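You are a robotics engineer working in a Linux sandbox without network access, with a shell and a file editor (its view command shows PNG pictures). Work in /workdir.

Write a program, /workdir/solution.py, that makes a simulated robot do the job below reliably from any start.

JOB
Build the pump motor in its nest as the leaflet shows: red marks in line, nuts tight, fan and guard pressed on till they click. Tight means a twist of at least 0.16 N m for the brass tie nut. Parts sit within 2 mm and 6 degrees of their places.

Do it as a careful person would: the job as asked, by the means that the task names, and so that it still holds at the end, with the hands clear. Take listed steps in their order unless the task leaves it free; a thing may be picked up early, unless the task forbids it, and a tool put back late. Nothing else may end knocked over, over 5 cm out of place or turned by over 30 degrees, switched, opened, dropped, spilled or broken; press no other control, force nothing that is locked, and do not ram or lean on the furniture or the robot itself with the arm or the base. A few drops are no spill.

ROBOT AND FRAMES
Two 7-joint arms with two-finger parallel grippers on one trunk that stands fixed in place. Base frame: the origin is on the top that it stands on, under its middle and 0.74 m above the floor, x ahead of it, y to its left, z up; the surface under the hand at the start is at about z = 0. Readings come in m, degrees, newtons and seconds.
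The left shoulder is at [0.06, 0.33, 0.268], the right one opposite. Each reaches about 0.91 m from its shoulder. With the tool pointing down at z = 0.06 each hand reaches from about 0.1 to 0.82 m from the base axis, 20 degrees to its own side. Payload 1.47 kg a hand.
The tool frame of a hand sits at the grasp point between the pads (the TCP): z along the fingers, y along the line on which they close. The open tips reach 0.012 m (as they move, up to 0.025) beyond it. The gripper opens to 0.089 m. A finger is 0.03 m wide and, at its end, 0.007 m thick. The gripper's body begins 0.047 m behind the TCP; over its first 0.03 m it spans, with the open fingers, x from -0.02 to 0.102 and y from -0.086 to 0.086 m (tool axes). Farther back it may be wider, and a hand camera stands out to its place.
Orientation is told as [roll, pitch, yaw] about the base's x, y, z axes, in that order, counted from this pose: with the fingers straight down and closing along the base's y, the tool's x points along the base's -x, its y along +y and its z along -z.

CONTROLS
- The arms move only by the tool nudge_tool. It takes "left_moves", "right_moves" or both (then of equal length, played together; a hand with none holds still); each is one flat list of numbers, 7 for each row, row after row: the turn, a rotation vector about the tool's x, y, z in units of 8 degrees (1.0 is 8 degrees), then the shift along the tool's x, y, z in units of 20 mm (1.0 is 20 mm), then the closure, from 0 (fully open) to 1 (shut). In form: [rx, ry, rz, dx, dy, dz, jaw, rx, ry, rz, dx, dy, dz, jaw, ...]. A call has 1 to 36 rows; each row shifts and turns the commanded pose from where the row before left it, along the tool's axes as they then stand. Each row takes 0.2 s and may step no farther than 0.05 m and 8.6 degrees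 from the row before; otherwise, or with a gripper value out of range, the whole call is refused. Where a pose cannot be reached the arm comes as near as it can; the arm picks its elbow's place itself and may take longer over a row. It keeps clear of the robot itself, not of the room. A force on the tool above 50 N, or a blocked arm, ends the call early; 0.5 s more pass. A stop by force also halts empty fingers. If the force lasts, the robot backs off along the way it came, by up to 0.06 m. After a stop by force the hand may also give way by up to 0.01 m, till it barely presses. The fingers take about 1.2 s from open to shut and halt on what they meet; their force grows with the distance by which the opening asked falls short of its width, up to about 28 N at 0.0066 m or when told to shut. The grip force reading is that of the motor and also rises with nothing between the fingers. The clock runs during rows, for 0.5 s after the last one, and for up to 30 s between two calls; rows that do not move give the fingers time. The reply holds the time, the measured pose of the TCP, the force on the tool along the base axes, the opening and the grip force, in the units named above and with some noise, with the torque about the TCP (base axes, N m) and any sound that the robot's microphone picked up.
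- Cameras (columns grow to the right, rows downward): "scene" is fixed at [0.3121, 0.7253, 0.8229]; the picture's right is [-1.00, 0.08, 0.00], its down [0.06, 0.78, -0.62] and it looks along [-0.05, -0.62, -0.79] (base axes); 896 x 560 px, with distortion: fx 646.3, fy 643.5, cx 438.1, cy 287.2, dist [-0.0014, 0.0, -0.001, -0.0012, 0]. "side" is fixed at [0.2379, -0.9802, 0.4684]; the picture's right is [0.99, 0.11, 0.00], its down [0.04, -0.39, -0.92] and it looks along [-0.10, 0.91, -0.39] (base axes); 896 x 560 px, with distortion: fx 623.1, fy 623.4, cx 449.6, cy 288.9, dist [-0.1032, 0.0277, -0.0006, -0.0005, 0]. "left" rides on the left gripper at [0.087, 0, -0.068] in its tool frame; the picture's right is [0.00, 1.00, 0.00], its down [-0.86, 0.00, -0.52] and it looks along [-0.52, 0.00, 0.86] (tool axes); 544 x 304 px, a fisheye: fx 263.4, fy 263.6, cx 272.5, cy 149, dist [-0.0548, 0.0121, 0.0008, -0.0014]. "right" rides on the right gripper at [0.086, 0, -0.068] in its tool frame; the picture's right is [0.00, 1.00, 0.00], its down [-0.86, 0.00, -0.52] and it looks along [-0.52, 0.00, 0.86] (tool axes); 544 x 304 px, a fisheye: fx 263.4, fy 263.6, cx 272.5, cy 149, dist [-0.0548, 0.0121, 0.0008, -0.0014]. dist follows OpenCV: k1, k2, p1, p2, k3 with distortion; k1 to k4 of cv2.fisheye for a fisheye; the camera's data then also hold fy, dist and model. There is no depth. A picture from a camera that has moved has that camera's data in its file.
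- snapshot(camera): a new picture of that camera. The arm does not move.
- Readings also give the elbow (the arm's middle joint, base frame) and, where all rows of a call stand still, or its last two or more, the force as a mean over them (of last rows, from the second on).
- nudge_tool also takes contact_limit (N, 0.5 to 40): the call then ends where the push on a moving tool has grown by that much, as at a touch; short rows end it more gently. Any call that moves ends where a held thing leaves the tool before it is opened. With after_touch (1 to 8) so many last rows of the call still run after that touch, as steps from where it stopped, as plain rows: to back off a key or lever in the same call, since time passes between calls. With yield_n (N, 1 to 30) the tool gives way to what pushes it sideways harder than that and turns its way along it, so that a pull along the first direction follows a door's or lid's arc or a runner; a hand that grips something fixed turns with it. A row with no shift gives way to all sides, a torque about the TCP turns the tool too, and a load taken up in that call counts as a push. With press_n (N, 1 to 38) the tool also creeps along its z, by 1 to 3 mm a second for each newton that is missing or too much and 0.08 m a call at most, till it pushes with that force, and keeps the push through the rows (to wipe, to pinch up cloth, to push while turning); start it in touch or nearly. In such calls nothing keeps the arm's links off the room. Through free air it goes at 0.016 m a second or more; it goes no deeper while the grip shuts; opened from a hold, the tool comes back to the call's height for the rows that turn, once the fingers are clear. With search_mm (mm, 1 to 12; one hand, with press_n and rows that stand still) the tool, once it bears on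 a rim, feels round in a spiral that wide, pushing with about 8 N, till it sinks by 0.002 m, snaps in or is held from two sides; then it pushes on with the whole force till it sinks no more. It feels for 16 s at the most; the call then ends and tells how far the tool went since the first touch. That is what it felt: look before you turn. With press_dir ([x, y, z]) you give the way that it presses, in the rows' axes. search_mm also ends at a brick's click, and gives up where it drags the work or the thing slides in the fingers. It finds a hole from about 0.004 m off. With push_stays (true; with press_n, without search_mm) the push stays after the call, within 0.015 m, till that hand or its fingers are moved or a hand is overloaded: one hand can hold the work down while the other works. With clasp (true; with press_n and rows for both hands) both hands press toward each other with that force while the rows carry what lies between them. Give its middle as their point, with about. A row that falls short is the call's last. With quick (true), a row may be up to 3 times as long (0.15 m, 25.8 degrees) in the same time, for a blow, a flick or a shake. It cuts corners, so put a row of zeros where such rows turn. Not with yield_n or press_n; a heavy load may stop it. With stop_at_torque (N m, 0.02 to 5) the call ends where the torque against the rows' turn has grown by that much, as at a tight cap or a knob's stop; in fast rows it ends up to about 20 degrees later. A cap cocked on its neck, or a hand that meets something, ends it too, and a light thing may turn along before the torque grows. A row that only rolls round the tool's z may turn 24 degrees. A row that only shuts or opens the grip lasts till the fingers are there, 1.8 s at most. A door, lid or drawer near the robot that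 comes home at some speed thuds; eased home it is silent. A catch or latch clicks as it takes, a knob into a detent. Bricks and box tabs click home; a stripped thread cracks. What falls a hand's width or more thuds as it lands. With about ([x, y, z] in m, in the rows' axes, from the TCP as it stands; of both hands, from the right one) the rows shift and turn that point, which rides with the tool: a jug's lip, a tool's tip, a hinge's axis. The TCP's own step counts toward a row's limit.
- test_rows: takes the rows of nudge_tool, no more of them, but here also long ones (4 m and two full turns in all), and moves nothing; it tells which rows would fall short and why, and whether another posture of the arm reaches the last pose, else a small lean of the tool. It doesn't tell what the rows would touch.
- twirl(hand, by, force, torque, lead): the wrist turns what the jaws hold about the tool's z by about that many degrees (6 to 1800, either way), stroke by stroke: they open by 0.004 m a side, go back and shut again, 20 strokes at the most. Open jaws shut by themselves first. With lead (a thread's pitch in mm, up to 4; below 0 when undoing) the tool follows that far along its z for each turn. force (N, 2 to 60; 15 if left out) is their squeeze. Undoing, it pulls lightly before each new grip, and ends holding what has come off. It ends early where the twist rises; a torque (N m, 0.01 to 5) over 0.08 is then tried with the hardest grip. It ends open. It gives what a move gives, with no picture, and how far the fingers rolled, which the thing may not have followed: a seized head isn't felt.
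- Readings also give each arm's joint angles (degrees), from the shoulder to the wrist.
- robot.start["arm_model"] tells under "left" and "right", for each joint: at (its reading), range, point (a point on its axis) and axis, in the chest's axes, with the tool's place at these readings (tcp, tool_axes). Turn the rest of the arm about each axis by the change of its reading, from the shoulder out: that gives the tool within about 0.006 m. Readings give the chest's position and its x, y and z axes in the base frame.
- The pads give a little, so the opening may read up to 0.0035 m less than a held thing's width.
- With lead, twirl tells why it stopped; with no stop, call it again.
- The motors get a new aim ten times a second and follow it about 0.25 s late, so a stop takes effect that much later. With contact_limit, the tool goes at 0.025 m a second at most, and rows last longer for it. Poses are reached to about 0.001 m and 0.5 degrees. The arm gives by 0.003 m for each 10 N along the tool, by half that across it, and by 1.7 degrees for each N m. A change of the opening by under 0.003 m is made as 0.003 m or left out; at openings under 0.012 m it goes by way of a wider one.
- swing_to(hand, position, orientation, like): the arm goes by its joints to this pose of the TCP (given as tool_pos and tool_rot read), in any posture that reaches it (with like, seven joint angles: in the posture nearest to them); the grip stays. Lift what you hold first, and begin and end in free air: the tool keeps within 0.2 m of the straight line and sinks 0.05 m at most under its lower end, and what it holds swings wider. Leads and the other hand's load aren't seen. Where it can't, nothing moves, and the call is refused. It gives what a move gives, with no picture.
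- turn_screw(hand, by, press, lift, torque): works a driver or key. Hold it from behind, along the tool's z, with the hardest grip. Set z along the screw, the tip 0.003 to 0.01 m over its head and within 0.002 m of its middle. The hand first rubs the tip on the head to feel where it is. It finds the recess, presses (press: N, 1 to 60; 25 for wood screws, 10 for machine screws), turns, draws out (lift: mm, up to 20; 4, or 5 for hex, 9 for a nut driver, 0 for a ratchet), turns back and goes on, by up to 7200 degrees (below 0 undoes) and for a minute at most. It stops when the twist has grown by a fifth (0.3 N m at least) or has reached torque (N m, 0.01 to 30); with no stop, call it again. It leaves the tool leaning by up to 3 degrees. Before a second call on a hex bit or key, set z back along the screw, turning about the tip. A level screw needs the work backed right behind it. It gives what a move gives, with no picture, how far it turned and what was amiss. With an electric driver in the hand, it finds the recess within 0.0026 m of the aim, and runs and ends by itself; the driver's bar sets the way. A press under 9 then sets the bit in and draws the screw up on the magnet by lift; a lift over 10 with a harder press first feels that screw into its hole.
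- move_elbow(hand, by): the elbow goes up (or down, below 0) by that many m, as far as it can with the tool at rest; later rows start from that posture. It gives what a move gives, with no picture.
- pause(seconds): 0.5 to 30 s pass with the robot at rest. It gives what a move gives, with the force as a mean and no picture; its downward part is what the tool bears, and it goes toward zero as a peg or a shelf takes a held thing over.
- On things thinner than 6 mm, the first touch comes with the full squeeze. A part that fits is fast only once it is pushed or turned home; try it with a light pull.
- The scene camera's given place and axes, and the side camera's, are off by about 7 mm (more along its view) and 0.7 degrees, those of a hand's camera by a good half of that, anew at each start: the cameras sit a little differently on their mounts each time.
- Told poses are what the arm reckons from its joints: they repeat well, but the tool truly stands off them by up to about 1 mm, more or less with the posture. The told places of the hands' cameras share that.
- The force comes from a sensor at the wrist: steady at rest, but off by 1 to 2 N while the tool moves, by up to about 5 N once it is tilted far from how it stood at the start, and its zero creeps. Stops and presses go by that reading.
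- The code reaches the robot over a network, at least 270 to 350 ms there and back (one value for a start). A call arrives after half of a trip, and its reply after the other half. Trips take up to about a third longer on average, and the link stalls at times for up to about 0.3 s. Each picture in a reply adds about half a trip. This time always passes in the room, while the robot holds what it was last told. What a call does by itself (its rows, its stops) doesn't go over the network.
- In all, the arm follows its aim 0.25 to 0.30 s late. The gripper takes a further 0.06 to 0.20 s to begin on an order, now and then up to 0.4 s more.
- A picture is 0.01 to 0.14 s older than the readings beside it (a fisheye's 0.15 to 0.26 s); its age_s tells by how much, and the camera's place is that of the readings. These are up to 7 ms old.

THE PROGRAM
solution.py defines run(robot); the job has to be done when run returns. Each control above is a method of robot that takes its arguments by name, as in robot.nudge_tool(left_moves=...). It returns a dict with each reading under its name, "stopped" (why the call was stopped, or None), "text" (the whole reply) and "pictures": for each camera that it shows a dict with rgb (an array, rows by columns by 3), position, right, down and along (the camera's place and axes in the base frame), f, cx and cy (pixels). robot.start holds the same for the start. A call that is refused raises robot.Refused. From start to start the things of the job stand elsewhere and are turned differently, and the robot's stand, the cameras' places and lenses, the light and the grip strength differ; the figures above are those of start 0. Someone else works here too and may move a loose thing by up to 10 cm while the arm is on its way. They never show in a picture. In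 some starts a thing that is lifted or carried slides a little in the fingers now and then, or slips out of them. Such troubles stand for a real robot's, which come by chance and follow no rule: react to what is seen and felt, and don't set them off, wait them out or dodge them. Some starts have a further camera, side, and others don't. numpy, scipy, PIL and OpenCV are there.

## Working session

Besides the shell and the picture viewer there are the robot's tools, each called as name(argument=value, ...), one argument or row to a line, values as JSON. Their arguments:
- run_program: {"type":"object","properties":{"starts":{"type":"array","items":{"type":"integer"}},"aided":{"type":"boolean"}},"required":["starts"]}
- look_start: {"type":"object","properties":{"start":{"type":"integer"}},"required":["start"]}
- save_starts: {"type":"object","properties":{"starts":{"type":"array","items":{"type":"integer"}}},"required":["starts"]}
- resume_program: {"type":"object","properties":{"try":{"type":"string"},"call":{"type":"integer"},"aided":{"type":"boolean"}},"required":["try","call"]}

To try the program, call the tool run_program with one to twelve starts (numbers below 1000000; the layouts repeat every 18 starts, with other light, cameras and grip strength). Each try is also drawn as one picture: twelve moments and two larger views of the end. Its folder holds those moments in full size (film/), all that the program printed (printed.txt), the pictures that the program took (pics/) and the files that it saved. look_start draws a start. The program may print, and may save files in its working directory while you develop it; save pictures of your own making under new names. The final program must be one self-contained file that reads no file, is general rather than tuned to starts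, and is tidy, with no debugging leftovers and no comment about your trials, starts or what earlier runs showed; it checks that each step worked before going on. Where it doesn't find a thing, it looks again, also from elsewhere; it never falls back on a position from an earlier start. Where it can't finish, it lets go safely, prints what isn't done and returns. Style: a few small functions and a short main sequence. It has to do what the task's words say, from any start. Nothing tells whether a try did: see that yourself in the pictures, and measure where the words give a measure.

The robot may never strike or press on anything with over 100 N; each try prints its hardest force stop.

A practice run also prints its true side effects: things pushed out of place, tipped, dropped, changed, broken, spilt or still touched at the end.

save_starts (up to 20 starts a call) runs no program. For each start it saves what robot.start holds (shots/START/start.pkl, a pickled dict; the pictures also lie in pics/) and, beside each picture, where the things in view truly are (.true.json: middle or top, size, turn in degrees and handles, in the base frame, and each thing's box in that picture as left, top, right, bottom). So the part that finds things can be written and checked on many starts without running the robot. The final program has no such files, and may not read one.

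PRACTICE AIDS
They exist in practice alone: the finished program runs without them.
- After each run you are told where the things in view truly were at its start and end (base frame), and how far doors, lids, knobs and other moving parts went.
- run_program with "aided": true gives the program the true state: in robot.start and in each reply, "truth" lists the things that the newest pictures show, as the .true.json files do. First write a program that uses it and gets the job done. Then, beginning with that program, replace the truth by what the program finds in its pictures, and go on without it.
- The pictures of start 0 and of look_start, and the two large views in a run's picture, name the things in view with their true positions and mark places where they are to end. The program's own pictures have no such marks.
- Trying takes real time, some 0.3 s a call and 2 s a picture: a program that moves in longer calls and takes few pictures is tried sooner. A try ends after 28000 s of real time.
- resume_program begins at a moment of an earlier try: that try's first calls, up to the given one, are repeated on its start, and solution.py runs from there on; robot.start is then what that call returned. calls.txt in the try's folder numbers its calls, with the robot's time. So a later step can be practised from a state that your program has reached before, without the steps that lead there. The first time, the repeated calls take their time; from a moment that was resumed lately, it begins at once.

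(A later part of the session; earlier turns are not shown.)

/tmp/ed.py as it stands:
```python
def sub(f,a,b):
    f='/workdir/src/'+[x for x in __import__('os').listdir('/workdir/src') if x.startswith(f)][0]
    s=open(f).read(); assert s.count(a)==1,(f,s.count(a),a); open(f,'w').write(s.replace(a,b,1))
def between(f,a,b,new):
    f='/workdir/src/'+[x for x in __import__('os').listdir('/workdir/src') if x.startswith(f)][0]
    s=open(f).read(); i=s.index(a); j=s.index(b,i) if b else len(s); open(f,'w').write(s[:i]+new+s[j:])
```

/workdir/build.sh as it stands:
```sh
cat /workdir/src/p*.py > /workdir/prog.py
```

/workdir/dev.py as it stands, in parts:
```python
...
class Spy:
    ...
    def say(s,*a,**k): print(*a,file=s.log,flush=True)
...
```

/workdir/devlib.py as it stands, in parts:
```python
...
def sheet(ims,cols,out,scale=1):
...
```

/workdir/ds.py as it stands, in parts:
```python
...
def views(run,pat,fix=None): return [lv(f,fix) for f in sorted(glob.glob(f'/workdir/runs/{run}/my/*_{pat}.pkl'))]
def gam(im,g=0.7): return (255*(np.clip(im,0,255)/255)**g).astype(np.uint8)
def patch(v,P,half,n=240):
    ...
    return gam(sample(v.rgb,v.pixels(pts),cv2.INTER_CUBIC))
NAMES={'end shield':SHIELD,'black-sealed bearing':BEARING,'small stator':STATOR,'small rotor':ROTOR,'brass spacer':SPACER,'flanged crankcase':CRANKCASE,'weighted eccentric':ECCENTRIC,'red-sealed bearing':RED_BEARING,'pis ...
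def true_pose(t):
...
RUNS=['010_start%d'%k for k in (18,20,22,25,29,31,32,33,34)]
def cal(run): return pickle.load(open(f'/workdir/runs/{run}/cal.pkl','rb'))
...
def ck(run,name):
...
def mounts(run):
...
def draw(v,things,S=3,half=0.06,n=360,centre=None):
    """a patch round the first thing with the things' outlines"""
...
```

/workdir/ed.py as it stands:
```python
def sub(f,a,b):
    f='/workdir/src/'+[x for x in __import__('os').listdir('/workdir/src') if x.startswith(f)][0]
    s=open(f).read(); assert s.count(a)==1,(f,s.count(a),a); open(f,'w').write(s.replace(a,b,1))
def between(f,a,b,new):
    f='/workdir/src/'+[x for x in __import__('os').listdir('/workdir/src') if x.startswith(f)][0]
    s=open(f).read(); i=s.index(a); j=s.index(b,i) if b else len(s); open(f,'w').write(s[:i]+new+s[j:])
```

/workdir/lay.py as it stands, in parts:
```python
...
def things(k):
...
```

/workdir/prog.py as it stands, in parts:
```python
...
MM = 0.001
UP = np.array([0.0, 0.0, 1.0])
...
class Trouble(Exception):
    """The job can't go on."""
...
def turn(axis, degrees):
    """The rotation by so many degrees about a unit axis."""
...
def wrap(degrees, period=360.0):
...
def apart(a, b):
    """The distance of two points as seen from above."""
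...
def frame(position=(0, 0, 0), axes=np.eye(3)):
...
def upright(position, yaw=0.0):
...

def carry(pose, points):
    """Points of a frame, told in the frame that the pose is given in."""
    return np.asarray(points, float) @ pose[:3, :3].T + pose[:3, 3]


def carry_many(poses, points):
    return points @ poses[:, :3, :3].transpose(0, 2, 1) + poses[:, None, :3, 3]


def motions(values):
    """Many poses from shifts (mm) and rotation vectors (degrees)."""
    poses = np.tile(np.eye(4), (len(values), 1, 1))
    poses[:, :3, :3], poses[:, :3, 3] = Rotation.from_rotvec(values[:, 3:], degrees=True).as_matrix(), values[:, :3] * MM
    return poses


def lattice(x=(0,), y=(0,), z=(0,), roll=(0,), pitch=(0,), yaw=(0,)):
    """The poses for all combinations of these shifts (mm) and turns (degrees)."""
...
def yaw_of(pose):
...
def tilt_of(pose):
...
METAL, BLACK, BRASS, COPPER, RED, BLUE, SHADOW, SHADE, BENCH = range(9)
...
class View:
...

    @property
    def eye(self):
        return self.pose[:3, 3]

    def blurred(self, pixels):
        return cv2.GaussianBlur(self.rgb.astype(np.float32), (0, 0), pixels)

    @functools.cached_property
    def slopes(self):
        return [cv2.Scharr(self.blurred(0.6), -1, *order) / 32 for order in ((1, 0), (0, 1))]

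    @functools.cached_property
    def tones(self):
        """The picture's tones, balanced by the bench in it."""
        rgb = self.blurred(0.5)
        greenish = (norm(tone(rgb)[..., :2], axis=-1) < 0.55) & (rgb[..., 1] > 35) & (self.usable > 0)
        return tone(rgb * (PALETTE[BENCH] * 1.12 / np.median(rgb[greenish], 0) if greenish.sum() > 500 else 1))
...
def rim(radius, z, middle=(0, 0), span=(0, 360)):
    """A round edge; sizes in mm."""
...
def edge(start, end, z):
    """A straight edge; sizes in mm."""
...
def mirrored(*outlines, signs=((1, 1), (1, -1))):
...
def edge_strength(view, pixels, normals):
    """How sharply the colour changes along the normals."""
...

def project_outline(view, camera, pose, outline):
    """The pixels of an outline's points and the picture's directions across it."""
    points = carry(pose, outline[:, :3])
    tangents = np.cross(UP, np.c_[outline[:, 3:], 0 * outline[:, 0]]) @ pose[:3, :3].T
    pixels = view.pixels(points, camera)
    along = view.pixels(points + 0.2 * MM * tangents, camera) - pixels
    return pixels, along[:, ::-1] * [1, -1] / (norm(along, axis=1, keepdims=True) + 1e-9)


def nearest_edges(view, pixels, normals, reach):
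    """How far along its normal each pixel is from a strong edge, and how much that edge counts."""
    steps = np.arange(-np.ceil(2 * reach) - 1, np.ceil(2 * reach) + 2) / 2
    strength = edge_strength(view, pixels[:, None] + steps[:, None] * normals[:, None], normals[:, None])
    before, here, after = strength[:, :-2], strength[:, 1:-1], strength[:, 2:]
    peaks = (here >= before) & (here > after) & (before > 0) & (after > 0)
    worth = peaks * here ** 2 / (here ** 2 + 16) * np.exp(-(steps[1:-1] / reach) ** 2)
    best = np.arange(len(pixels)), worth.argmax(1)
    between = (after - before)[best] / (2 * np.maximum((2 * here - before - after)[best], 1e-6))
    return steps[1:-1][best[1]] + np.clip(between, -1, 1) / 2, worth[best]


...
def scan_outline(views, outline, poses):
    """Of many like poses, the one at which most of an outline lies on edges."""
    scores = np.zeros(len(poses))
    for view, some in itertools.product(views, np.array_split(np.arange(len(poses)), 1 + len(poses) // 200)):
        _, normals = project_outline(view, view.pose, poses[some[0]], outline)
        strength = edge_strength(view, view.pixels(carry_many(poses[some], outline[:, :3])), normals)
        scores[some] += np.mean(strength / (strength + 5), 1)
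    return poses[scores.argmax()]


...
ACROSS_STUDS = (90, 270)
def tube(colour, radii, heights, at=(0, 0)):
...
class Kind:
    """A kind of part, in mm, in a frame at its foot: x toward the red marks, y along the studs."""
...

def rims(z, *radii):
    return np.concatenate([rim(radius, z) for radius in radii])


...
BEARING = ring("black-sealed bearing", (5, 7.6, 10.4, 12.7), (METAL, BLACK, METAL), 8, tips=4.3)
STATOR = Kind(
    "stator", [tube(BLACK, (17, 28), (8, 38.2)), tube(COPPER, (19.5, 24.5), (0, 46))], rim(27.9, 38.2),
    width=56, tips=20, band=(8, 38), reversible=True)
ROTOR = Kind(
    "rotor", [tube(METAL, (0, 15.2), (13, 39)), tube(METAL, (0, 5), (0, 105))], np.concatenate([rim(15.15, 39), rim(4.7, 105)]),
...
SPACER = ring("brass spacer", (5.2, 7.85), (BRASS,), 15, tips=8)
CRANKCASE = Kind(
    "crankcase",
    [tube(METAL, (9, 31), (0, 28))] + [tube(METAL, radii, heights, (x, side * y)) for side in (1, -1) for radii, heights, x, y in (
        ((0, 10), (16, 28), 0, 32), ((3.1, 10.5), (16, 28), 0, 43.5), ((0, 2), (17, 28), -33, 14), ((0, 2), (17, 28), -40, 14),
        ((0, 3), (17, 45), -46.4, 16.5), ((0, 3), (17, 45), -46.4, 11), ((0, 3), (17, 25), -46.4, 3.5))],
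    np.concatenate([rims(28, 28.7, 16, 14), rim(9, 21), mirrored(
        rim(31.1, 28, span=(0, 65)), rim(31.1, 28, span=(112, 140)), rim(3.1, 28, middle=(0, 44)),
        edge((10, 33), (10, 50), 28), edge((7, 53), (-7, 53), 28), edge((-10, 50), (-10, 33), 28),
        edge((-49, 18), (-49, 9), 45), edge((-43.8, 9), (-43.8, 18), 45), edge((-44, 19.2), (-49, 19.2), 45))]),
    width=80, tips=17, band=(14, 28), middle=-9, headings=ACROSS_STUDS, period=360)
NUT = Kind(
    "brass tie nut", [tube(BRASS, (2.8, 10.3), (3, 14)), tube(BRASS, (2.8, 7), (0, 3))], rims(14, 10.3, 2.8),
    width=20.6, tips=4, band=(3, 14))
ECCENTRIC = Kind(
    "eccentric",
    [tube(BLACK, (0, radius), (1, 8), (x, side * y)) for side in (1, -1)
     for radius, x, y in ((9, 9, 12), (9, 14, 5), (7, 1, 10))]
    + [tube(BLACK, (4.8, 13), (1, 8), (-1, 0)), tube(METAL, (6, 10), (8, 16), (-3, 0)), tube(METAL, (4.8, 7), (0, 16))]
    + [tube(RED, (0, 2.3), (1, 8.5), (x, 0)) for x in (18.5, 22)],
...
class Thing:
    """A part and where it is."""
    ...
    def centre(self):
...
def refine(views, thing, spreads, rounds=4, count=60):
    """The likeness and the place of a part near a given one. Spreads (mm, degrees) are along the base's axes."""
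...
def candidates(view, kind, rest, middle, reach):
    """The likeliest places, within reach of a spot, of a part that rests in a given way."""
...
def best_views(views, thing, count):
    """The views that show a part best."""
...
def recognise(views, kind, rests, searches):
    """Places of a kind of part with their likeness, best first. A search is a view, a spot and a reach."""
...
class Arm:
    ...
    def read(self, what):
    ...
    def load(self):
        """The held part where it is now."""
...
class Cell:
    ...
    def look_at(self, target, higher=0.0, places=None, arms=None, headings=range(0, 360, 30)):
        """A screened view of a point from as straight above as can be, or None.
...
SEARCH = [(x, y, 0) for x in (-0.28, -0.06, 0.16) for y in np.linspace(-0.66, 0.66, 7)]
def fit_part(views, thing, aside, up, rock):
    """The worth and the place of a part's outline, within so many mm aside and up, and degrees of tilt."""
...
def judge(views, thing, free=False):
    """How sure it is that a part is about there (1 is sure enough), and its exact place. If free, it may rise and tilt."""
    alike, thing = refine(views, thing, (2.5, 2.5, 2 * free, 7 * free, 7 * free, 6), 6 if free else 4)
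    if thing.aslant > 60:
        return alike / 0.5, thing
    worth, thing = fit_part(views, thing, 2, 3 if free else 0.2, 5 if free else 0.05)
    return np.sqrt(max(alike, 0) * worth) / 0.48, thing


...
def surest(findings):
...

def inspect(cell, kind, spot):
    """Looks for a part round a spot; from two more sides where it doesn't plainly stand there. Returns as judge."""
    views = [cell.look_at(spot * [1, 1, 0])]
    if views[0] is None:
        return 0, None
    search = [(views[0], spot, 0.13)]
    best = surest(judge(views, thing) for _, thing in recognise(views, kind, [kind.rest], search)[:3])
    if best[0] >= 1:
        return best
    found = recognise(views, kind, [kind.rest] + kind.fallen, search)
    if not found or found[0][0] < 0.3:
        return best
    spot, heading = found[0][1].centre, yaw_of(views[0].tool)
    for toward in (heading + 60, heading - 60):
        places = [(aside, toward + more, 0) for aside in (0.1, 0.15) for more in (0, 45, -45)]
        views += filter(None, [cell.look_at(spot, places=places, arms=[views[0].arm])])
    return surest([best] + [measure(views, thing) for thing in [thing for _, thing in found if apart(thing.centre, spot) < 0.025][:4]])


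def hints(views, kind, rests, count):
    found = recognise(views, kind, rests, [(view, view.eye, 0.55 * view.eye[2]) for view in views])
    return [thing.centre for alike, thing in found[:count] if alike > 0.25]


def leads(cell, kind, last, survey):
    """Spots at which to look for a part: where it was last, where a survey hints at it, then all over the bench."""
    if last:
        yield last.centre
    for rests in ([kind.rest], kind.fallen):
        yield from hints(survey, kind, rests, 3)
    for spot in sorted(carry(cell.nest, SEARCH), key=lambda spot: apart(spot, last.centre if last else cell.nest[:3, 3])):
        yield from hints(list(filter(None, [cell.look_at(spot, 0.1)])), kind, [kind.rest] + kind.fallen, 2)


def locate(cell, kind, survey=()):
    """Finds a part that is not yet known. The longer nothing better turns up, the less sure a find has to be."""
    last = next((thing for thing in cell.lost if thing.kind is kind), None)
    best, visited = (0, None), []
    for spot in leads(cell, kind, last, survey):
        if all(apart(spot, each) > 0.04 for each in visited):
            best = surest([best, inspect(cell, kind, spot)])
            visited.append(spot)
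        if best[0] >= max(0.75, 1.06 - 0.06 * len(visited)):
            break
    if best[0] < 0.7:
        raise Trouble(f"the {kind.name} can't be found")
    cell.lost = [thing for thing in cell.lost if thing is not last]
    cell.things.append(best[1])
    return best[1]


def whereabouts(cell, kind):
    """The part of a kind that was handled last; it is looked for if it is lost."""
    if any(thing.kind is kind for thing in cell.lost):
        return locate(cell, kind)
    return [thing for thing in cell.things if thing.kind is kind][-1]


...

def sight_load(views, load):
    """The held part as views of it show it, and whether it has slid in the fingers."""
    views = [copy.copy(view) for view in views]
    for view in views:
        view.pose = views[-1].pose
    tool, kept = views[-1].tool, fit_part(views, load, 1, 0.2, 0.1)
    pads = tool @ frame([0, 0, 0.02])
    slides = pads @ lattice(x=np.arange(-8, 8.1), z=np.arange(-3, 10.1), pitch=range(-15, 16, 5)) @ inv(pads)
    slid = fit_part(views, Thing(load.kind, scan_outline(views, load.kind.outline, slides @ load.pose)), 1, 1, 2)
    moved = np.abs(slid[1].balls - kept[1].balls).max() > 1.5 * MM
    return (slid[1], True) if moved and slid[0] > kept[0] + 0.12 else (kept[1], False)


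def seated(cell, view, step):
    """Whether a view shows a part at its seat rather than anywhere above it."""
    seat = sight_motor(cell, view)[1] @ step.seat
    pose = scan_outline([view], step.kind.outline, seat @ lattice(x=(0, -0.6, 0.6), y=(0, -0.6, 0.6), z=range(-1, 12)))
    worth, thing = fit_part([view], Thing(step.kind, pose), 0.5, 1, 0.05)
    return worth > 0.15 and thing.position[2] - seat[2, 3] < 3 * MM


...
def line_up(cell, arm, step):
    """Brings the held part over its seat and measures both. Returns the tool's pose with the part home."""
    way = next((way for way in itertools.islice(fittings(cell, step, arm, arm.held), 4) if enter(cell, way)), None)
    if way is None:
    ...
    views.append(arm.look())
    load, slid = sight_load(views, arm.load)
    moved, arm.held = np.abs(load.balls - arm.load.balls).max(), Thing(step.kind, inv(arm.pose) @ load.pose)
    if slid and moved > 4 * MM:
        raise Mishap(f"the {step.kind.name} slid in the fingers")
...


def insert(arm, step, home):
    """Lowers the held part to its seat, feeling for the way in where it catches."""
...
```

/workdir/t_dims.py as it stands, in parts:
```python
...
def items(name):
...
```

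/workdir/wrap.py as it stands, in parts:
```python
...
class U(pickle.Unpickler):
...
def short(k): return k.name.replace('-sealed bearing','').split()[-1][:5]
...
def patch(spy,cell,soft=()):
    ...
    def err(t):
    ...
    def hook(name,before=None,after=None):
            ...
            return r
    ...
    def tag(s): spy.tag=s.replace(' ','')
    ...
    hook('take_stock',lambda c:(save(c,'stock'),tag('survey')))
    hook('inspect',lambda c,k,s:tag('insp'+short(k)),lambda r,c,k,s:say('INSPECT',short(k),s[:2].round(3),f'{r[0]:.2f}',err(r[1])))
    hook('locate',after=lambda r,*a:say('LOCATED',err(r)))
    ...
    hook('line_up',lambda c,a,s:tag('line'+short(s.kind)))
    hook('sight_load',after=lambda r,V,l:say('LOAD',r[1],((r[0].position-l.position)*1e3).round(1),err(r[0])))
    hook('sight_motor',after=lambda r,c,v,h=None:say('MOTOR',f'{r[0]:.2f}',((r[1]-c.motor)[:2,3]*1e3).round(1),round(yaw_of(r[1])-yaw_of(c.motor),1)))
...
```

View /workdir/v/a.png

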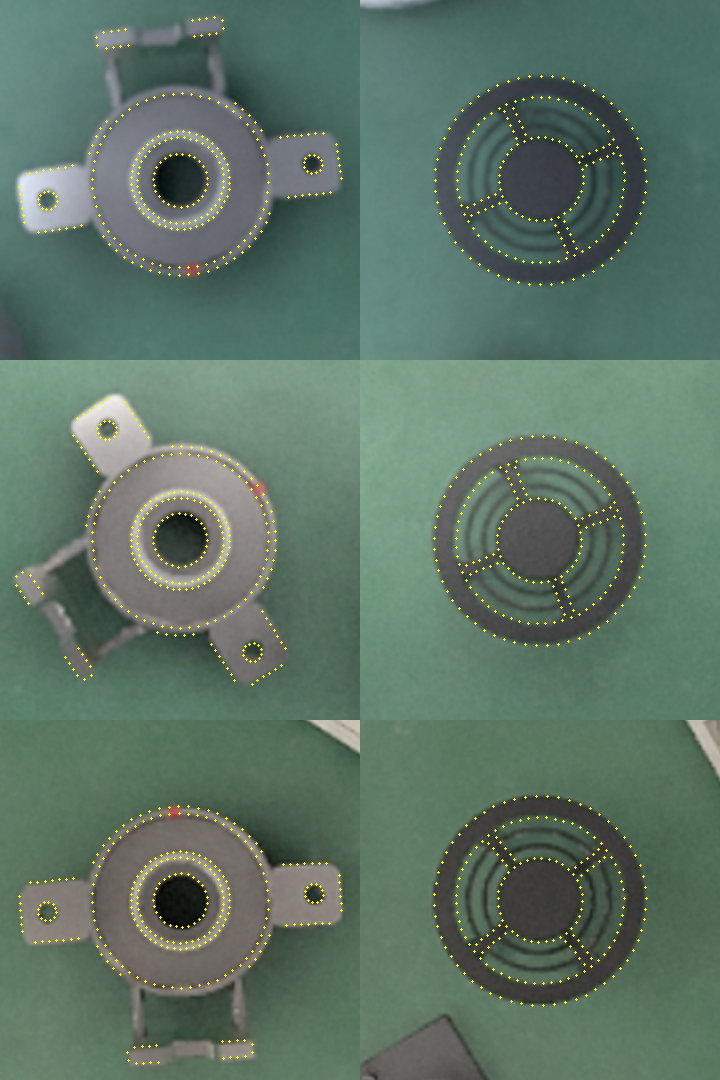

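```bash
cd /workdir; cat > /tmp/a.py <<'E'
import sys; sys.path.insert(0,'/workdir')
from ds import *
import devlib
V=[]
for run in ('016_start0','016_start4','016_start7'):
    for v in views(run,'inspcrank',mounts(run))+views(run,'takecrank',mounts(run)):
        t=[x for x in (v.truth or []) if x['name']=='flanged crankcase']
        if not t: continue
        w,th=fit_part([v],Thing(CRANKCASE,true_pose(t[0])),2,.2,.05)
        V.append((v,th))
print(len(V))
def strength(o):
    s=[]
    for v,th in V:
        p,n=project_outline(v,v.pose,th.pose,o); e=edge_strength(v,p,n); s.append(np.mean(e/(e+5)))
    return np.mean(s)
ys=np.arange(0,24,0.5); zs=np.arange(10,48,1.)
A=np.array([[strength(mirrored(edge((-32,y),(-42,y),z))) for y in ys] for z in zs])
xs=np.arange(-56,-32,0.5)
B=np.array([[strength(edge((x,-7),(x,7),z)) for x in xs] for z in zs])
im=lambda A:cv2.applyColorMap(cv2.resize((255*(A-A.min())/np.ptp(A)).astype(np.uint8)[::-1],None,fx=8,fy=10,interpolation=0),cv2.COLORMAP_VIRIDIS)[...,::-1]
devlib.sheet([im(A),im(B)],2,'v/a.png')
for M,c in ((A,ys),(B,xs)):
    mx=(M==ndimage.maximum_filter(M,(9,3)))
    print(sorted([(round(M[i,j],2),c[j],zs[i]) for i,j in zip(*np.nonzero(mx))])[::-1][:6])
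E
python /tmp/a.py
```

```text
59
[(np.float64(0.83), np.float64(15.5), np.float64(25.0)), (np.float64(0.81), np.float64(19.0), np.float64(25.0)), (np.float64(0.81), np.float64(16.5), np.float64(23.0)), (np.float64(0.79), np.float64(17.5), np.float64(22.0)), (np.float64(0.65), np.float64(15.0), np.float64(15.0)), (np.float64(0.62), np.float64(12.5), np.float64(19.0))]
[(np.float64(0.8), np.float64(-32.5), np.float64(21.0)), (np.float64(0.77), np.float64(-43.5), np.float64(38.0)), (np.float64(0.69), np.float64(-48.5), np.float64(38.0)), (np.float64(0.62), np.float64(-53.0), np.float64(23.0)), (np.float64(0.44), np.float64(-56.0), np.float64(28.0)), (np.float64(0.33), np.float64(-36.0), np.float64(47.0))]
```

```bash
cd /workdir; cat > /tmp/e.py <<'E'
from ed import *
between('p3_','CRANKCASE = Kind(','NUT = Kind(','''CRANKCASE = Kind(
    "crankcase",
    [tube(METAL, (9, 31), (0, 28))] + [tube(METAL, radii, heights, (x, side * y)) for side in (1, -1) for radii, heights, x, y in (
        ((0, 10), (16, 28), 0, 32), ((3.1, 10.5), (16, 28), 0, 43.5), ((0, 2), (17, 25), -33, 17.3), ((0, 2), (17, 25), -40, 17.3),
        ((0, 3), (17, 45), -46.4, 16.5), ((0, 3), (17, 45), -46.4, 11), ((0, 3), (17, 38), -46.4, 3.5))],
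    np.concatenate([rims(28, 28.7, 16, 14), rim(9, 21), mirrored(
        rim(31.1, 28, span=(0, 65)), rim(31.1, 28, span=(112, 140)), rim(3.1, 28, middle=(0, 44)),
        edge((10, 33), (10, 50), 28), edge((7, 53), (-7, 53), 28), edge((-10, 50), (-10, 33), 28),
        edge((-30, 15.5), (-42, 15.5), 25), edge((-28, 19), (-42, 19), 25), edge((-48.8, 0), (-48.8, 7), 38),
        edge((-43.6, 0), (-43.6, 7), 38), edge((-49, 18), (-49, 9), 45), edge((-43.8, 9), (-43.8, 18), 45),
        edge((-44, 19.2), (-49, 19.2), 45))]),
    width=80, tips=17, band=(14, 28), middle=-9, headings=ACROSS_STUDS, period=360)
''')
between('p3_','STATOR = Kind(','ROTOR = Kind(','''STATOR = Kind(
    "stator", [tube(BLACK, (17, 28), (8, 38.2)), tube(COPPER, (19.3, 23), (0, 47))],
    np.concatenate([rim(27.9, 38.2), rims(47, 19.3, 22.1)]), width=56, tips=20, band=(8, 38), reversible=True)
''')
between('p2','def project_outline','def nearest_edges','''def project_outline(view, camera, poses, outline):
    """The pixels of an outline's points, and the picture's directions across it, at one pose or many."""
    ahead = outline[:, :3] + 0.2 * MM * np.cross(UP, np.c_[outline[:, 3:], 0 * outline[:, 0]])
    pixels = view.pixels(carry(poses, outline[:, :3]), camera)
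    along = view.pixels(carry(poses, ahead), camera) - pixels
    return pixels, along[..., ::-1] * [1, -1] / (norm(along, axis=-1, keepdims=True) + 1e-9)


''')
between('p2','    for view, some in itertools.product(views, np.array_split','        scores[some] +=','''    for view, some in itertools.product(views, np.array_split(np.arange(len(poses)), 1 + len(poses) // 200)):
        strength = edge_strength(view, *project_outline(view, view.pose, poses[some], outline))
''')
between('p0','def carry(pose','def motions','''def carry(pose, points):
    """Points of a frame, told in the frame that its pose is given in. Many poses give many sets of points."""
    origin = pose[:3, 3] if pose.ndim == 2 else pose[:, None, :3, 3]
    return np.asarray(points, float) @ pose[..., :3, :3].swapaxes(-1, -2) + origin


''')
sub('p1','carry_many(poses, points)','carry(poses, points)')
sub('p3z','carry_many(poses, points)','carry(poses, points)')
sub('p6','''    worth, thing = fit_part(views, thing, 2, 3 if free else 0.2, 5 if free else 0.05)
    return''','''    spreads, spins = (2, 3, 5) if free else (2, 0.2, 0.05), lattice(yaw=range(0, thing.kind.period or 1, 3))
    pose = scan_outline(views, thing.kind.outline, fit_part(views, thing, *spreads)[1].pose @ spins)
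    worth, thing = fit_part(views, Thing(thing.kind, pose), *spreads)
    return''')
E
python /tmp/e.py; sh build.sh; grep -n carry_many prog.py; cat > /tmp/a.py <<'E'
import sys; sys.path.insert(0,'/workdir')
from ds import *
import time
inv_names={v:k for k,v in NAMES.items()}
import wrap as W
for run in ('016_start0','016_start4','016_start7'):
    out=[]
    for k in NAMES.values():
        for v in views(run,'insp'+W.short(k),mounts(run))[:1]:
            T=[x for x in v.truth if x['name']==inv_names[k]]
            if not T: continue
            t=min(T,key=lambda x:apart(x['centre'],v.eye)); Q=true_pose(t)
            for d in ([0] if not k.period else [0,180] if k.period==360 else [0,45]):
                s,th=judge([v],Thing(k,upright(Q[:3,3]*[1,1,0],yaw_of(Q)+d)@k.rest))
                out.append(f"{W.short(k)}{d} {s:.2f} e{apart(th.position,Q[:3,3])*1e3:.1f} y{wrap(yaw_of(th.pose)-yaw_of(Q),k.period) if k.period else 0:.0f}")
    print(run,' | '.join(out))
E
python /tmp/a.py
```

```text
016_start0 shiel0 1.17 e0.4 y0 | shiel45 0.99 e0.4 y0 | black0 1.85 e1.3 y0 | stato0 1.15 e0.3 y0 | rotor0 1.66 e0.2 y0 | space0 1.62 e0.6 y0 | crank0 1.56 e0.5 y-0 | crank180 1.54 e0.5 y-0 | eccen0 1.74 e0.3 y-0 | eccen180 0.67 e5.8 y-174 | red0 1.40 e0.6 y0 | rod0 1.43 e1.1 y-0 | rod180 1.01 e1.5 y-0 | colla0 1.79 e0.6 y0 | nut0 1.79 e0.5 y0 | fan0 1.63 e0.5 y0 | guard0 1.28 e0.2 y0 | guard45 1.27 e0.2 y0
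016_start4 shiel0 1.24 e0.8 y1 | shiel45 1.04 e0.8 y1 | stato0 1.25 e0.5 y0 | rotor0 1.63 e0.6 y0 | crank0 1.52 e1.0 y0 | crank180 1.51 e1.0 y0 | eccen0 0.00 e1.9 y0 | eccen180 0.00 e1.9 y-180 | rod0 1.39 e2.4 y-0 | rod180 0.98 e1.4 y-0 | guard0 1.25 e0.7 y0 | guard45 1.28 e0.7 y0
016_start7 shiel0 1.32 e0.7 y0 | shiel45 1.02 e0.7 y0 | black0 1.85 e0.7 y0 | stato0 1.22 e0.7 y0 | rotor0 1.71 e0.2 y0 | space0 1.75 e0.4 y0 | crank0 1.57 e0.6 y0 | crank180 1.50 e0.6 y0 | eccen0 0.53 e6.8 y-50 | eccen180 0.36 e10.3 y-155 | red0 1.29 e0.6 y0 | rod0 1.40 e1.1 y-1 | rod180 1.03 e1.5 y0 | colla0 1.72 e0.7 y0 | nut0 1.88 e0.5 y0 | fan0 1.68 e0.7 y0 | guard0 1.36 e0.5 y0 | guard45 1.32 e0.5 y0
```

```bash
cd /workdir; cat > /tmp/a.py <<'E'
import sys; sys.path.insert(0,'/workdir')
from ds import *
import devlib
ims=[]
for run in ('016_start0','016_start7'):
    V=views(run,'linestato',mounts(run))
    for i in range(0,len(V),2):
        vs=V[i:i+2]
        t=[x for x in vs[1].truth if x['name']=='small stator'][0]
        T=Thing(STATOR,true_pose(t))
        L,slid=sight_load(vs,T)
        print(run,slid,((L.position-T.position)*1e3).round(1),round(fit_part(vs[1:],T,1,.2,.1)[0],2))
        if i==0: ims+=[draw(vs[1],[T]),draw(vs[1],[T])*0+cv2.resize(gam(vs[1].rgb[40:,140:404]),(360,360))]
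    v=views(run,'inspstato',mounts(run))[0]; t=[x for x in v.truth if x['name']=='small stator'][0]
    ims.append(draw(v,[Thing(STATOR,true_pose(t))]))
devlib.sheet(ims,3,'v/a.png')
E
python /tmp/a.py
```

```text
016_start0 False [-0.2  0.  -0. ] 0.18
016_start0 False [ 0.3  0.6 -0.6] 0.61
016_start0 False [ 0.3  0.7 -0.4] 0.58
016_start0 False [-0.3  0.5 -0.6] 0.58
016_start7 False [-0.1  0.7 -0.2] 0.46
016_start7 False [-0.   0.5  0.1] 0.48
016_start7 False [-0.  -0.1  0.1] 0.21
016_start7 False [ 0.1  0.2 -0.3] 0.46
016_start7 False [ 0.2  0.1 -0.6] 0.46
016_start7 False [ 0.5  0.4 -0.2] 0.49
```

View /workdir/v/a.png

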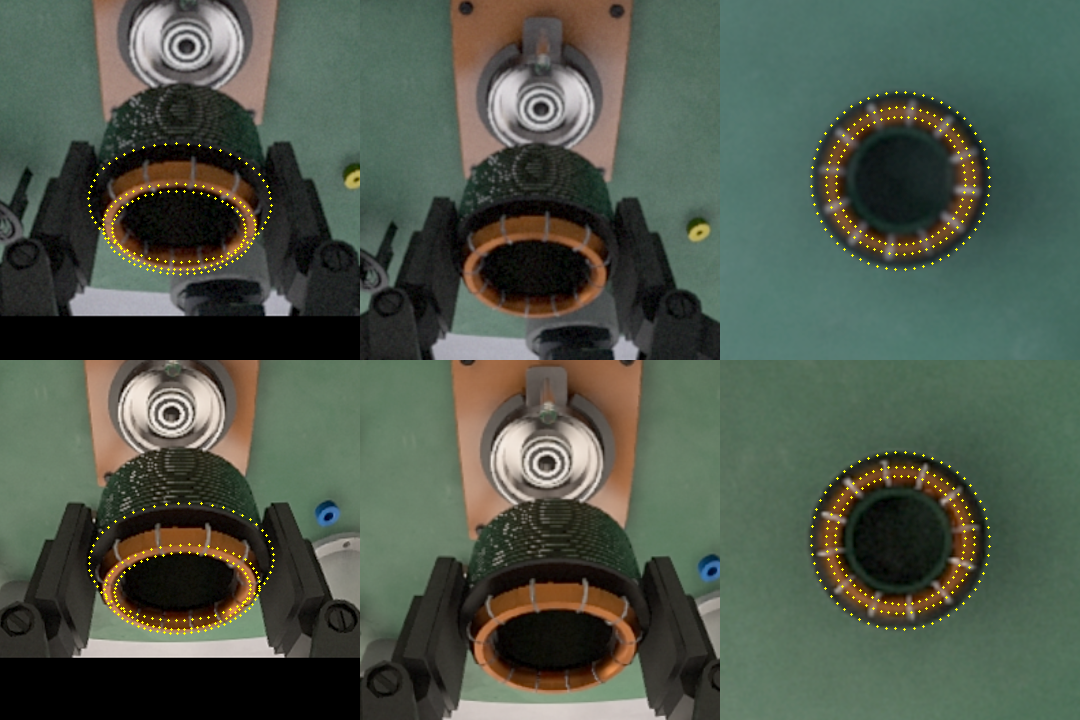

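```bash
cd /workdir; cat > /tmp/e.py <<'E'
from ed import *
sub('p3_','np.concatenate([rim(27.9, 38.2), rims(47, 19.3, 22.1)])','np.concatenate([rims(38.2, 27.9, 24.3), rims(47, 19.3, 22.1)])')
sub('p3_','tube(COPPER, (19.3, 23), (0, 47))','tube(COPPER, (19.3, 24), (0, 46.5))')
between('p3_','''    @functools.cached_property
    def fallen''','def rims','''    def tipped(self, tilt):
        """The ways in which it may lie on the bench with its axis at a tilt."""
        turns = [turn([0, 1, 0], tilt) @ turn(UP, spin) for spin in range(0, self.period if tilt < 180 else 0, 90) or [0]]
        return [frame(-np.min(self.skin @ axes[2]) * UP, axes) for axes in turns]

    @property
    def standing(self):
        """Its usual way of lying, and ways of leaning on something."""
        return [self.rest] + self.tipped(30)

    @property
    def any_way(self):
        return self.standing + self.tipped(90) + ([] if self.reversible else self.tipped(180))


''')
sub('p6','def inspect(cell, kind, spot):','def inspect(cell, kind, spot, rests):')
sub('p6','found = recognise(views, kind, [kind.rest] + kind.fallen, search)','found = recognise(views, kind, rests, search)')
between('p6','def hints(','def whereabouts','''def hints(views, kind, rests, count):
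    found = recognise(views, kind, rests, [(view, view.eye, 0.55 * view.eye[2]) for view in views])
    return [thing.centre for alike, thing in found[:count] if alike > 0.25]


def leads(cell, kind, last, survey):
    """Spots at which to look for a part, and how it may lie: where it was last, where a survey hints at it, then all over."""
    if last:
        yield last.centre, kind.any_way
    for rests in ([kind.rest], kind.standing):
        yield from ((spot, kind.standing) for spot in hints(survey, kind, rests, 3))
    for area in sorted(carry(cell.nest, SEARCH), key=lambda area: apart(area, last.centre if last else cell.nest[:3, 3])):
        views = list(filter(None, [cell.look_at(area, 0.1)]))
        yield from ((spot, kind.any_way) for spot in hints(views, kind, kind.any_way, 2))


def locate(cell, kind, survey=()):
    """Finds a part that is not yet known. The longer nothing better turns up, the less sure a find has to be."""
    last = next((thing for thing in cell.lost if thing.kind is kind), None)
    best, visited = (0, None), []
    for spot, rests in leads(cell, kind, last, survey):
        if all(apart(spot, each) > 0.04 or len(rests) > tried for each, tried in visited):
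            best = surest([best, inspect(cell, kind, spot, rests)])
            visited.append((spot, len(rests)))
        if best[0] >= np.clip(1.12 - 0.04 * len(visited), 0.75, 1):
            break
    if best[0] < 0.7:
        raise Trouble(f"the {kind.name} can't be found")
    cell.lost = [thing for thing in cell.lost if thing is not last]
    cell.things.append(best[1])
    return best[1]


''')
between('p6','def sight_load','def seated','''def sight_load(views, load):
    """The held part as views of it show it; it may have slid in the fingers."""
    views = [copy.copy(view) for view in views]
    for view in views:
        view.pose = views[-1].pose
    tool, kept = views[-1].tool, fit_part(views, load, 1, 0.2, 0.1)
    pads = tool @ frame([0, 0, 0.02])
    slides = pads @ lattice(x=np.arange(-8, 8.1), z=np.arange(-3, 10.1), pitch=range(-15, 16, 5)) @ inv(pads)
    slid = fit_part(views, Thing(load.kind, scan_outline(views, load.kind.outline, slides @ load.pose)), 1, 1, 2)
    return slid[1] if slid[0] > kept[0] + 0.15 else kept[1]


''')
sub('p8','load, slid = sight_load(views, arm.load)','load = sight_load(views, arm.load)')
sub('p8','if slid and moved > 4 * MM:','if moved > 4.5 * MM:')
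E
python /tmp/e.py; sh build.sh; grep -n "fallen" prog.py off.py tfall.py wrap.py; 
python - <<'E'
import re
s=open('/workdir/wrap.py').read()
s=s.replace("hook('inspect',lambda c,k,s:tag('insp'+short(k)),lambda r,c,k,s:","hook('inspect',lambda c,k,s,w:tag('insp'+short(k)),lambda r,c,k,s,w:")
s=s.replace("say('LOAD',r[1],((r[0].position-l.position)*1e3).round(1),err(r[0]))","say('LOAD',((r.position-l.position)*1e3).round(1),err(r))")
open('/workdir/wrap.py','w').write(s)
E
cat > /tmp/a.py <<'E'
import sys; sys.path.insert(0,'/workdir')
from ds import *
for run in ('016_start0','016_start4','016_start7'):
    v=views(run,'inspstato',mounts(run))[0]; t=[x for x in v.truth if x['name']=='small stator'][0]
    print(judge([v],Thing(STATOR,true_pose(t)))[0])
    V=views(run,'linestato',mounts(run))
    for i in range(0,len(V),2):
        vs=V[i:i+2]
        t=[x for x in vs[1].truth if x['name']=='small stator'][0]
        T=Thing(STATOR,true_pose(t))
        L=sight_load(vs,T)
        print(run,((L.position-T.position)*1e3).round(1),round(tilt_of(L.pose),1),round(fit_part(vs[1:],L,.01,.01,.01)[0],2))
for run in ('016_start4','016_start7'):
    S=views(run,'survey',mounts(run)); c=ck(run,'stock')
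    for rests in ([ECCENTRIC.rest],ECCENTRIC.standing):
        f=recognise(S,ECCENTRIC,rests,[(view, view.eye, 0.55 * view.eye[2]) for view in S])
        print(run,[(round(a,2),t.centre[:2].round(3).tolist(),round(t.aslant)) for a,t in f[:6]])
E
python /tmp/a.py
```

```text
off.py:87:                if t.kind in fall[0]: T[i]=Thing(t.kind,upright(t.position*[1,1,0],dice.uniform(0,360))@t.kind.fallen[fall[1]])
tfall.py:7:    return f'{k} {name} {i} tilt{tilt_of(kind.fallen[i]):.0f} '+s.split()[1]+' '+' '.join(w for w in s.split() if w.startswith(tag+':'))+' '+(s[s.index('TROUBLE'):] if 'TROUBLE' in s else '')
tfall.py:11:    for i,p in enumerate(kind.fallen):
1.0763774625648468
016_start0 [-0.2 -0.  -0.1] 0.0 0.18
016_start0 [ 0.3  0.6 -0.6] 0.1 0.48
016_start0 [ 0.3  0.7 -0.4] 0.1 0.46
016_start0 [-0.4  0.5 -0.6] 0.2 0.46
1.1809939759856318
1.1757363150840479
016_start7 [-0.1  0.6 -0.1] 0.1 0.37
016_start7 [-0.1  0.4  0. ] 0.0 0.36
016_start7 [ 0.  -0.2  0.2] 0.1 0.23
016_start7 [ 0.1  0.2 -0.3] 0.1 0.37
016_start7 [ 0.3  0.  -0.5] 0.1 0.34
016_start7 [ 0.5  0.3 -0.1] 0.1 0.37
016_start4 [(np.float32(0.38), [0.322, -0.028], 0), (np.float32(0.35), [0.311, -0.028], 0), (np.float32(0.3), [0.298, 0.156], 0), (np.float32(0.22), [0.305, 0.334], 0), (np.float32(0.16), [0.187, 0.001], 0), (np.float32(0.11), [0.167, 0.011], 0)]
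016_start4 [(np.float32(0.38), [0.322, -0.028], 0), (np.float32(0.36), [0.264, -0.273], 30), (np.float32(0.35), [0.239, 0.504], 30), (np.float32(0.35), [0.321, -0.027], 30), (np.float32(0.35), [0.311, -0.028], 0), (np.float32(0.34), [0.313, -0.03], 30)]
016_start7 [(np.float32(0.42), [0.388, -0.094], 0), (np.float32(0.4), [0.4, -0.089], 0), (np.float32(0.29), [0.2, -0.06], 0), (np.float32(0.12), [0.33, -0.11], 0), (np.float32(0.09), [0.21, -0.209], 0), (np.float32(0.08), [0.321, -0.132], 0)]
016_start7 [(np.float32(0.44), [0.291, -0.225], 30), (np.float32(0.42), [0.388, -0.094], 0), (np.float32(0.4), [0.397, -0.09], 30), (np.float32(0.4), [0.4, -0.089], 0), (np.float32(0.4), [0.397, -0.093], 30), (np.float32(0.39), [0.314, -0.517], 30)]
```

```bash
cd /workdir; python - <<'E'
from ed import *
sub('p3_','np.concatenate([rims(38.2, 27.9, 24.3), rims(47, 19.3, 22.1)])','np.concatenate([rim(27.9, 38.2), rims(47, 19.3, 22.1)])')
E
sh build.sh; cat > /tmp/a.py <<'E'
import sys; sys.path.insert(0,'/workdir')
from ds import *
import devlib
ims=[]
for run,c in (('016_start4',[0.189,0.026,0.015]),('016_start7',[0.289,-0.222,0.015])):
    S=views(run,'survey',mounts(run)); C=views(run,'cal',mounts(run))
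    S.sort(key=lambda v:apart(v.eye,c))
    for v in S[:3]+([C[1],C[5],C[8]] if '4' in run[-1] else views(run,'inspeccen',mounts(run))[-3:]):
        ims.append(patch(v,c,0.07,300))
devlib.sheet(ims,3,'v/a.png')
E
python /tmp/a.py
```

```text
(no output)
```

View /workdir/v/a.png

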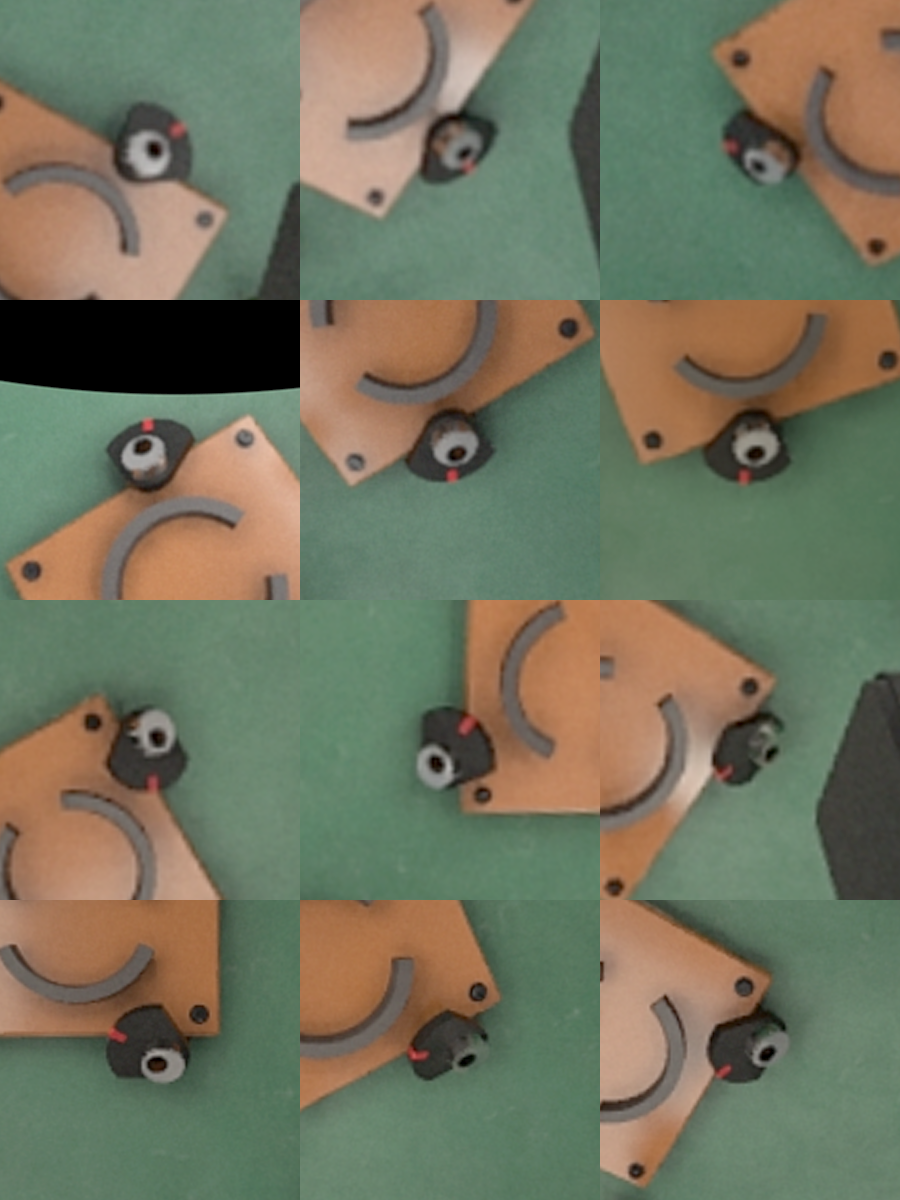

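```bash
cd /workdir; cat > /tmp/a.py <<'E'
import sys; sys.path.insert(0,'/workdir')
from ds import *
for run,c in (('016_start4',[0.189,0.026,0.015]),('016_start7',[0.289,-0.222,0.015])):
    S=views(run,'survey',mounts(run))
    for i,rest in enumerate(ECCENTRIC.standing):
        pr=sorted([each for v in S for each in candidates(v,ECCENTRIC,rest,v.eye,0.55*v.eye[2])],key=lambda e:-e[0])
        tr=[(n,round(float(a),2),t) for n,(a,t) in enumerate(pr) if apart(t.centre,c)<0.02]
        s=''
        if tr:
            t=tr[0][2]; V=best_views(S,t,3)
            a,t2=refine(V,t,(2,2,0,0,0,6),3,40); b,t3=refine(V,t,(3,3,3,8,8,8),5,60)
            s=f'{a:.2f} free {b:.2f} tilt {tilt_of(t3.pose):.0f} z {t3.centre[2]*1e3:.0f}'
        print(run,i,'top',round(float(pr[0][0]),2),[x[:2] for x in tr[:3]],s)
E
python /tmp/a.py
```

```text
016_start4 0 top 0.64 [] 
016_start4 1 top 0.69 [] 
016_start4 2 top 0.61 [] 
016_start4 3 top 0.7 [(2, 0.64), (8, 0.56), (9, 0.56)] 0.24 free 0.32 tilt 46 z 5
016_start4 4 top 0.65 [] 
016_start7 0 top 0.59 [] 
016_start7 1 top 0.63 [(35, 0.45)] 0.21 free 0.23 tilt 38 z 14
016_start7 2 top 0.59 [(4, 0.53)] 0.30 free 0.35 tilt 50 z 21
016_start7 3 top 0.63 [(0, 0.63), (4, 0.58), (6, 0.57)] 0.44 free 0.46 tilt 31 z 13
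016_start7 4 top 0.63 [] 
```

```bash
cd /workdir; python - <<'E'
from ds import *
c=cal('010_start22'); print(type(c), c.keys() if isinstance(c,dict) else [type(x) for x in c])
import glob; print(sorted(set(f.split('_',3)[-1].split('/')[-1][5:] for f in glob.glob('runs/010_start22/my/0*.pkl')))[:60])
for k in (4,7,11,16):
    print(k,[ (t['centre'],t['tilt'],t['yaw']) for t in things(k) if t['name']=='weighted eccentric'])
E
cat t_set.py | head -30
```

```text
<class 'dict'> dict_keys(['left', 'left_nest', 'right', 'right_nest'])
['-fan.pkl', '-rotor.pkl', '-sealed-bearing.pkl', '-spacer.pkl', '-stator.pkl', '-tie-nut.pkl', 'collar.pkl', 'ealed-bearing.pkl', 'ed-crankcase.pkl', 'ft0.pkl', 'ft1.pkl', 'ft2.pkl', 'ft3.pkl', 'ft4.pkl', 'ft5.pkl', 'ght0.pkl', 'ght1.pkl', 'ght2.pkl', 'ght3.pkl', 'ght4.pkl', 'ght5.pkl', 'hield.pkl', 'legged-guard.pkl', 'n-rod.pkl', 'ted-eccentric.pkl', 'y0.pkl', 'y1.pkl', 'y10.pkl', 'y11.pkl', 'y2.pkl', 'y3.pkl', 'y4.pkl', 'y5.pkl', 'y6.pkl', 'y7.pkl', 'y8.pkl', 'y9.pkl']
4 [([0.189, 0.026, 0.015], 27, -120.0)]
7 [([0.289, -0.222, 0.015], 36, 155.0)]
11 [([0.293, -0.215, 0.009], 7, -123.0)]
16 [([0.44, -0.187, 0.018], 40, -46.0)]
from ds import *
for f in sorted(glob.glob('runs/011_start17/my/0*.pkl'))[:50]:
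    v=lv(f); d=pickle.load(open(f,'rb'))
    e=v.told[:3,3]-carry(v.tool,[0.0872,0,-0.068]); 
    print(v.tag,v.hand,(e*1e3).round(2),(v.tool[:3,3]*1e3).round(0),np.round(d['read'][v.hand+'_joint angles']))
```

```bash
cd /workdir; cat > t_hint.py <<'E'
"""true vs false likeness in surveys"""
import sys; sys.path.insert(0,'/workdir')
from ds import *
import prog, wrap as W, multiprocessing as mp
inv_names={v:k for k,v in NAMES.items()}
def sets():
    for r in RUNS: yield r,int(r.split('start')[1])%18,'survey*',cal(r)
    for r in ('016_start0','016_start4','016_start7'): yield r,int(r.split('start')[1])%18,'survey',mounts(r)
def one(a):
    (run,k,pat,fix),kinds=a
    S=views(run,pat,fix); out=[]
    for kind in kinds:
        T=[t for t in things(k) if t['name']==inv_names[kind]] if isinstance(kind,Kind) else None
        if T is None: kind=W.KINDS[kind]; T=[t for t in things(k) if t['name']==inv_names[kind]]
        rests=kind.standing if kind is ECCENTRIC else [kind.rest]
        f=recognise(S,kind,rests,[(v,v.eye,0.55*v.eye[2]) for v in S])
        near=lambda t:min(apart(t.centre,x['centre']) for x in T)<0.03
        tr=max([a for a,t in f if near(t)],default=0); fa=max([a for a,t in f if not near(t)],default=0)
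        out.append(f'{W.short(kind)} {tr:.2f}/{fa:.2f}'+('!' if fa>tr else ''))
    return f'{k:2d} '+' '.join(out)
if __name__=='__main__':
    kinds=[k.name for k in NAMES.values() if not sys.argv[1:] or W.short(k) in sys.argv[1:]]
    with mp.Pool(2) as p:
        for s in p.imap(one,[(x,kinds) for x in sets()]): print(s,flush=True)
E
time OMP_NUM_THREADS=1 python t_hint.py
```

```text
 0 shiel 0.74/0.52 black 0.86/0.51 stato 0.50/0.00 rotor 0.76/0.33 space 0.70/0.44 crank 0.00/0.66! eccen 0.72/0.42 red 0.72/0.29 rod 0.40/0.22 colla 0.74/0.00 nut 0.75/0.52 fan 0.82/0.62 guard 0.49/0.08
 2 shiel 0.52/0.41 black 0.82/0.33 stato 0.52/0.03 rotor 0.60/0.44 space 0.68/0.50 crank 0.56/0.52 eccen 0.83/0.40 red 0.87/0.24 rod 0.60/0.25 colla 0.81/0.00 nut 0.90/0.46 fan 0.81/0.58 guard 0.51/0.21
 4 shiel 0.56/0.47 black 0.79/0.51 stato 0.49/0.00 rotor 0.78/0.55 space 0.68/0.42 crank 0.70/0.49 eccen 0.45/0.45 red 0.78/0.26 rod 0.41/0.29 colla 0.69/0.00 nut 0.79/0.44 fan 0.54/0.65! guard 0.22/0.08
 7 shiel 0.70/0.54 black 0.70/0.55 stato 0.50/0.00 rotor 0.00/0.49! space 0.38/0.54! crank 0.67/0.51 eccen 0.39/0.44! red 0.77/0.29 rod 0.55/0.17 colla 0.43/0.00 nut 0.77/0.35 fan 0.70/0.64 guard 0.49/0.10
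11 shiel 0.70/0.55 black 0.78/0.37 stato 0.48/0.00 rotor 0.65/0.47 space 0.41/0.44! crank 0.75/0.59 eccen 0.64/0.44 red 0.81/0.26 rod 0.40/0.25 colla 0.69/0.00 nut 0.81/0.00 fan 0.75/0.60 guard 0.25/0.10
13 shiel 0.67/0.48 black 0.80/0.61 stato 0.48/0.00 rotor 0.86/0.56 space 0.45/0.51! crank 0.71/0.51 eccen 0.62/0.37 red 0.37/0.26 rod 0.61/0.27 colla 0.77/0.00 nut 0.88/0.30 fan 0.77/0.64 guard 0.54/0.18
14 shiel 0.75/0.49 black 0.81/0.32 stato 0.43/0.18 rotor 0.72/0.47 space 0.56/0.44 crank 0.66/0.60 eccen 0.68/0.43 red 0.74/0.24 rod 0.54/0.28 colla 0.60/0.00 nut 0.69/0.36 fan 0.69/0.62 guard 0.36/0.06
15 shiel 0.68/0.51 black 0.82/0.42 stato 0.56/0.00 rotor 0.79/0.48 space 0.71/0.44 crank 0.67/0.62 eccen 0.42/0.40 red 0.83/0.30 rod 0.53/0.31 colla 0.36/0.00 nut 0.69/0.46 fan 0.75/0.61 guard 0.29/0.11
16 shiel 0.53/0.55! black 0.67/0.65 stato 0.47/0.15 rotor 0.75/0.45 space 0.22/0.27! crank 0.68/0.45 eccen 0.35/0.33 red 0.49/0.36 rod 0.46/0.27 colla 0.45/0.00 nut 0.66/0.20 fan 0.69/0.68 guard 0.44/0.03
 0 shiel 0.73/0.47 black 0.65/0.35 stato 0.45/0.00 rotor 0.64/0.61 space 0.52/0.33 crank 0.47/0.63! eccen 0.67/0.36 red 0.50/0.22 rod 0.47/0.27 colla 0.51/0.00 nut 0.64/0.47 fan 0.74/0.59 guard 0.41/0.00
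 4 shiel 0.53/0.40 black 0.73/0.43 stato 0.49/0.01 rotor 0.74/0.52 space 0.36/0.00 crank 0.44/0.44 eccen 0.26/0.38! red 0.64/0.26 rod 0.53/0.30 colla 0.60/0.00 nut 0.64/0.25 fan 0.78/0.65 guard 0.23/0.12
 7 shiel 0.69/0.57 black 0.78/0.62 stato 0.52/0.00 rotor 0.76/0.51 space 0.61/0.56 crank 0.71/0.49 eccen 0.44/0.42 red 0.85/0.27 rod 0.60/0.21 colla 0.72/0.00 nut 0.83/0.46 fan 0.77/0.60 guard 0.55/0.08
real	4m45.445s
user	8m41.716s
sys	0m1.112s
```

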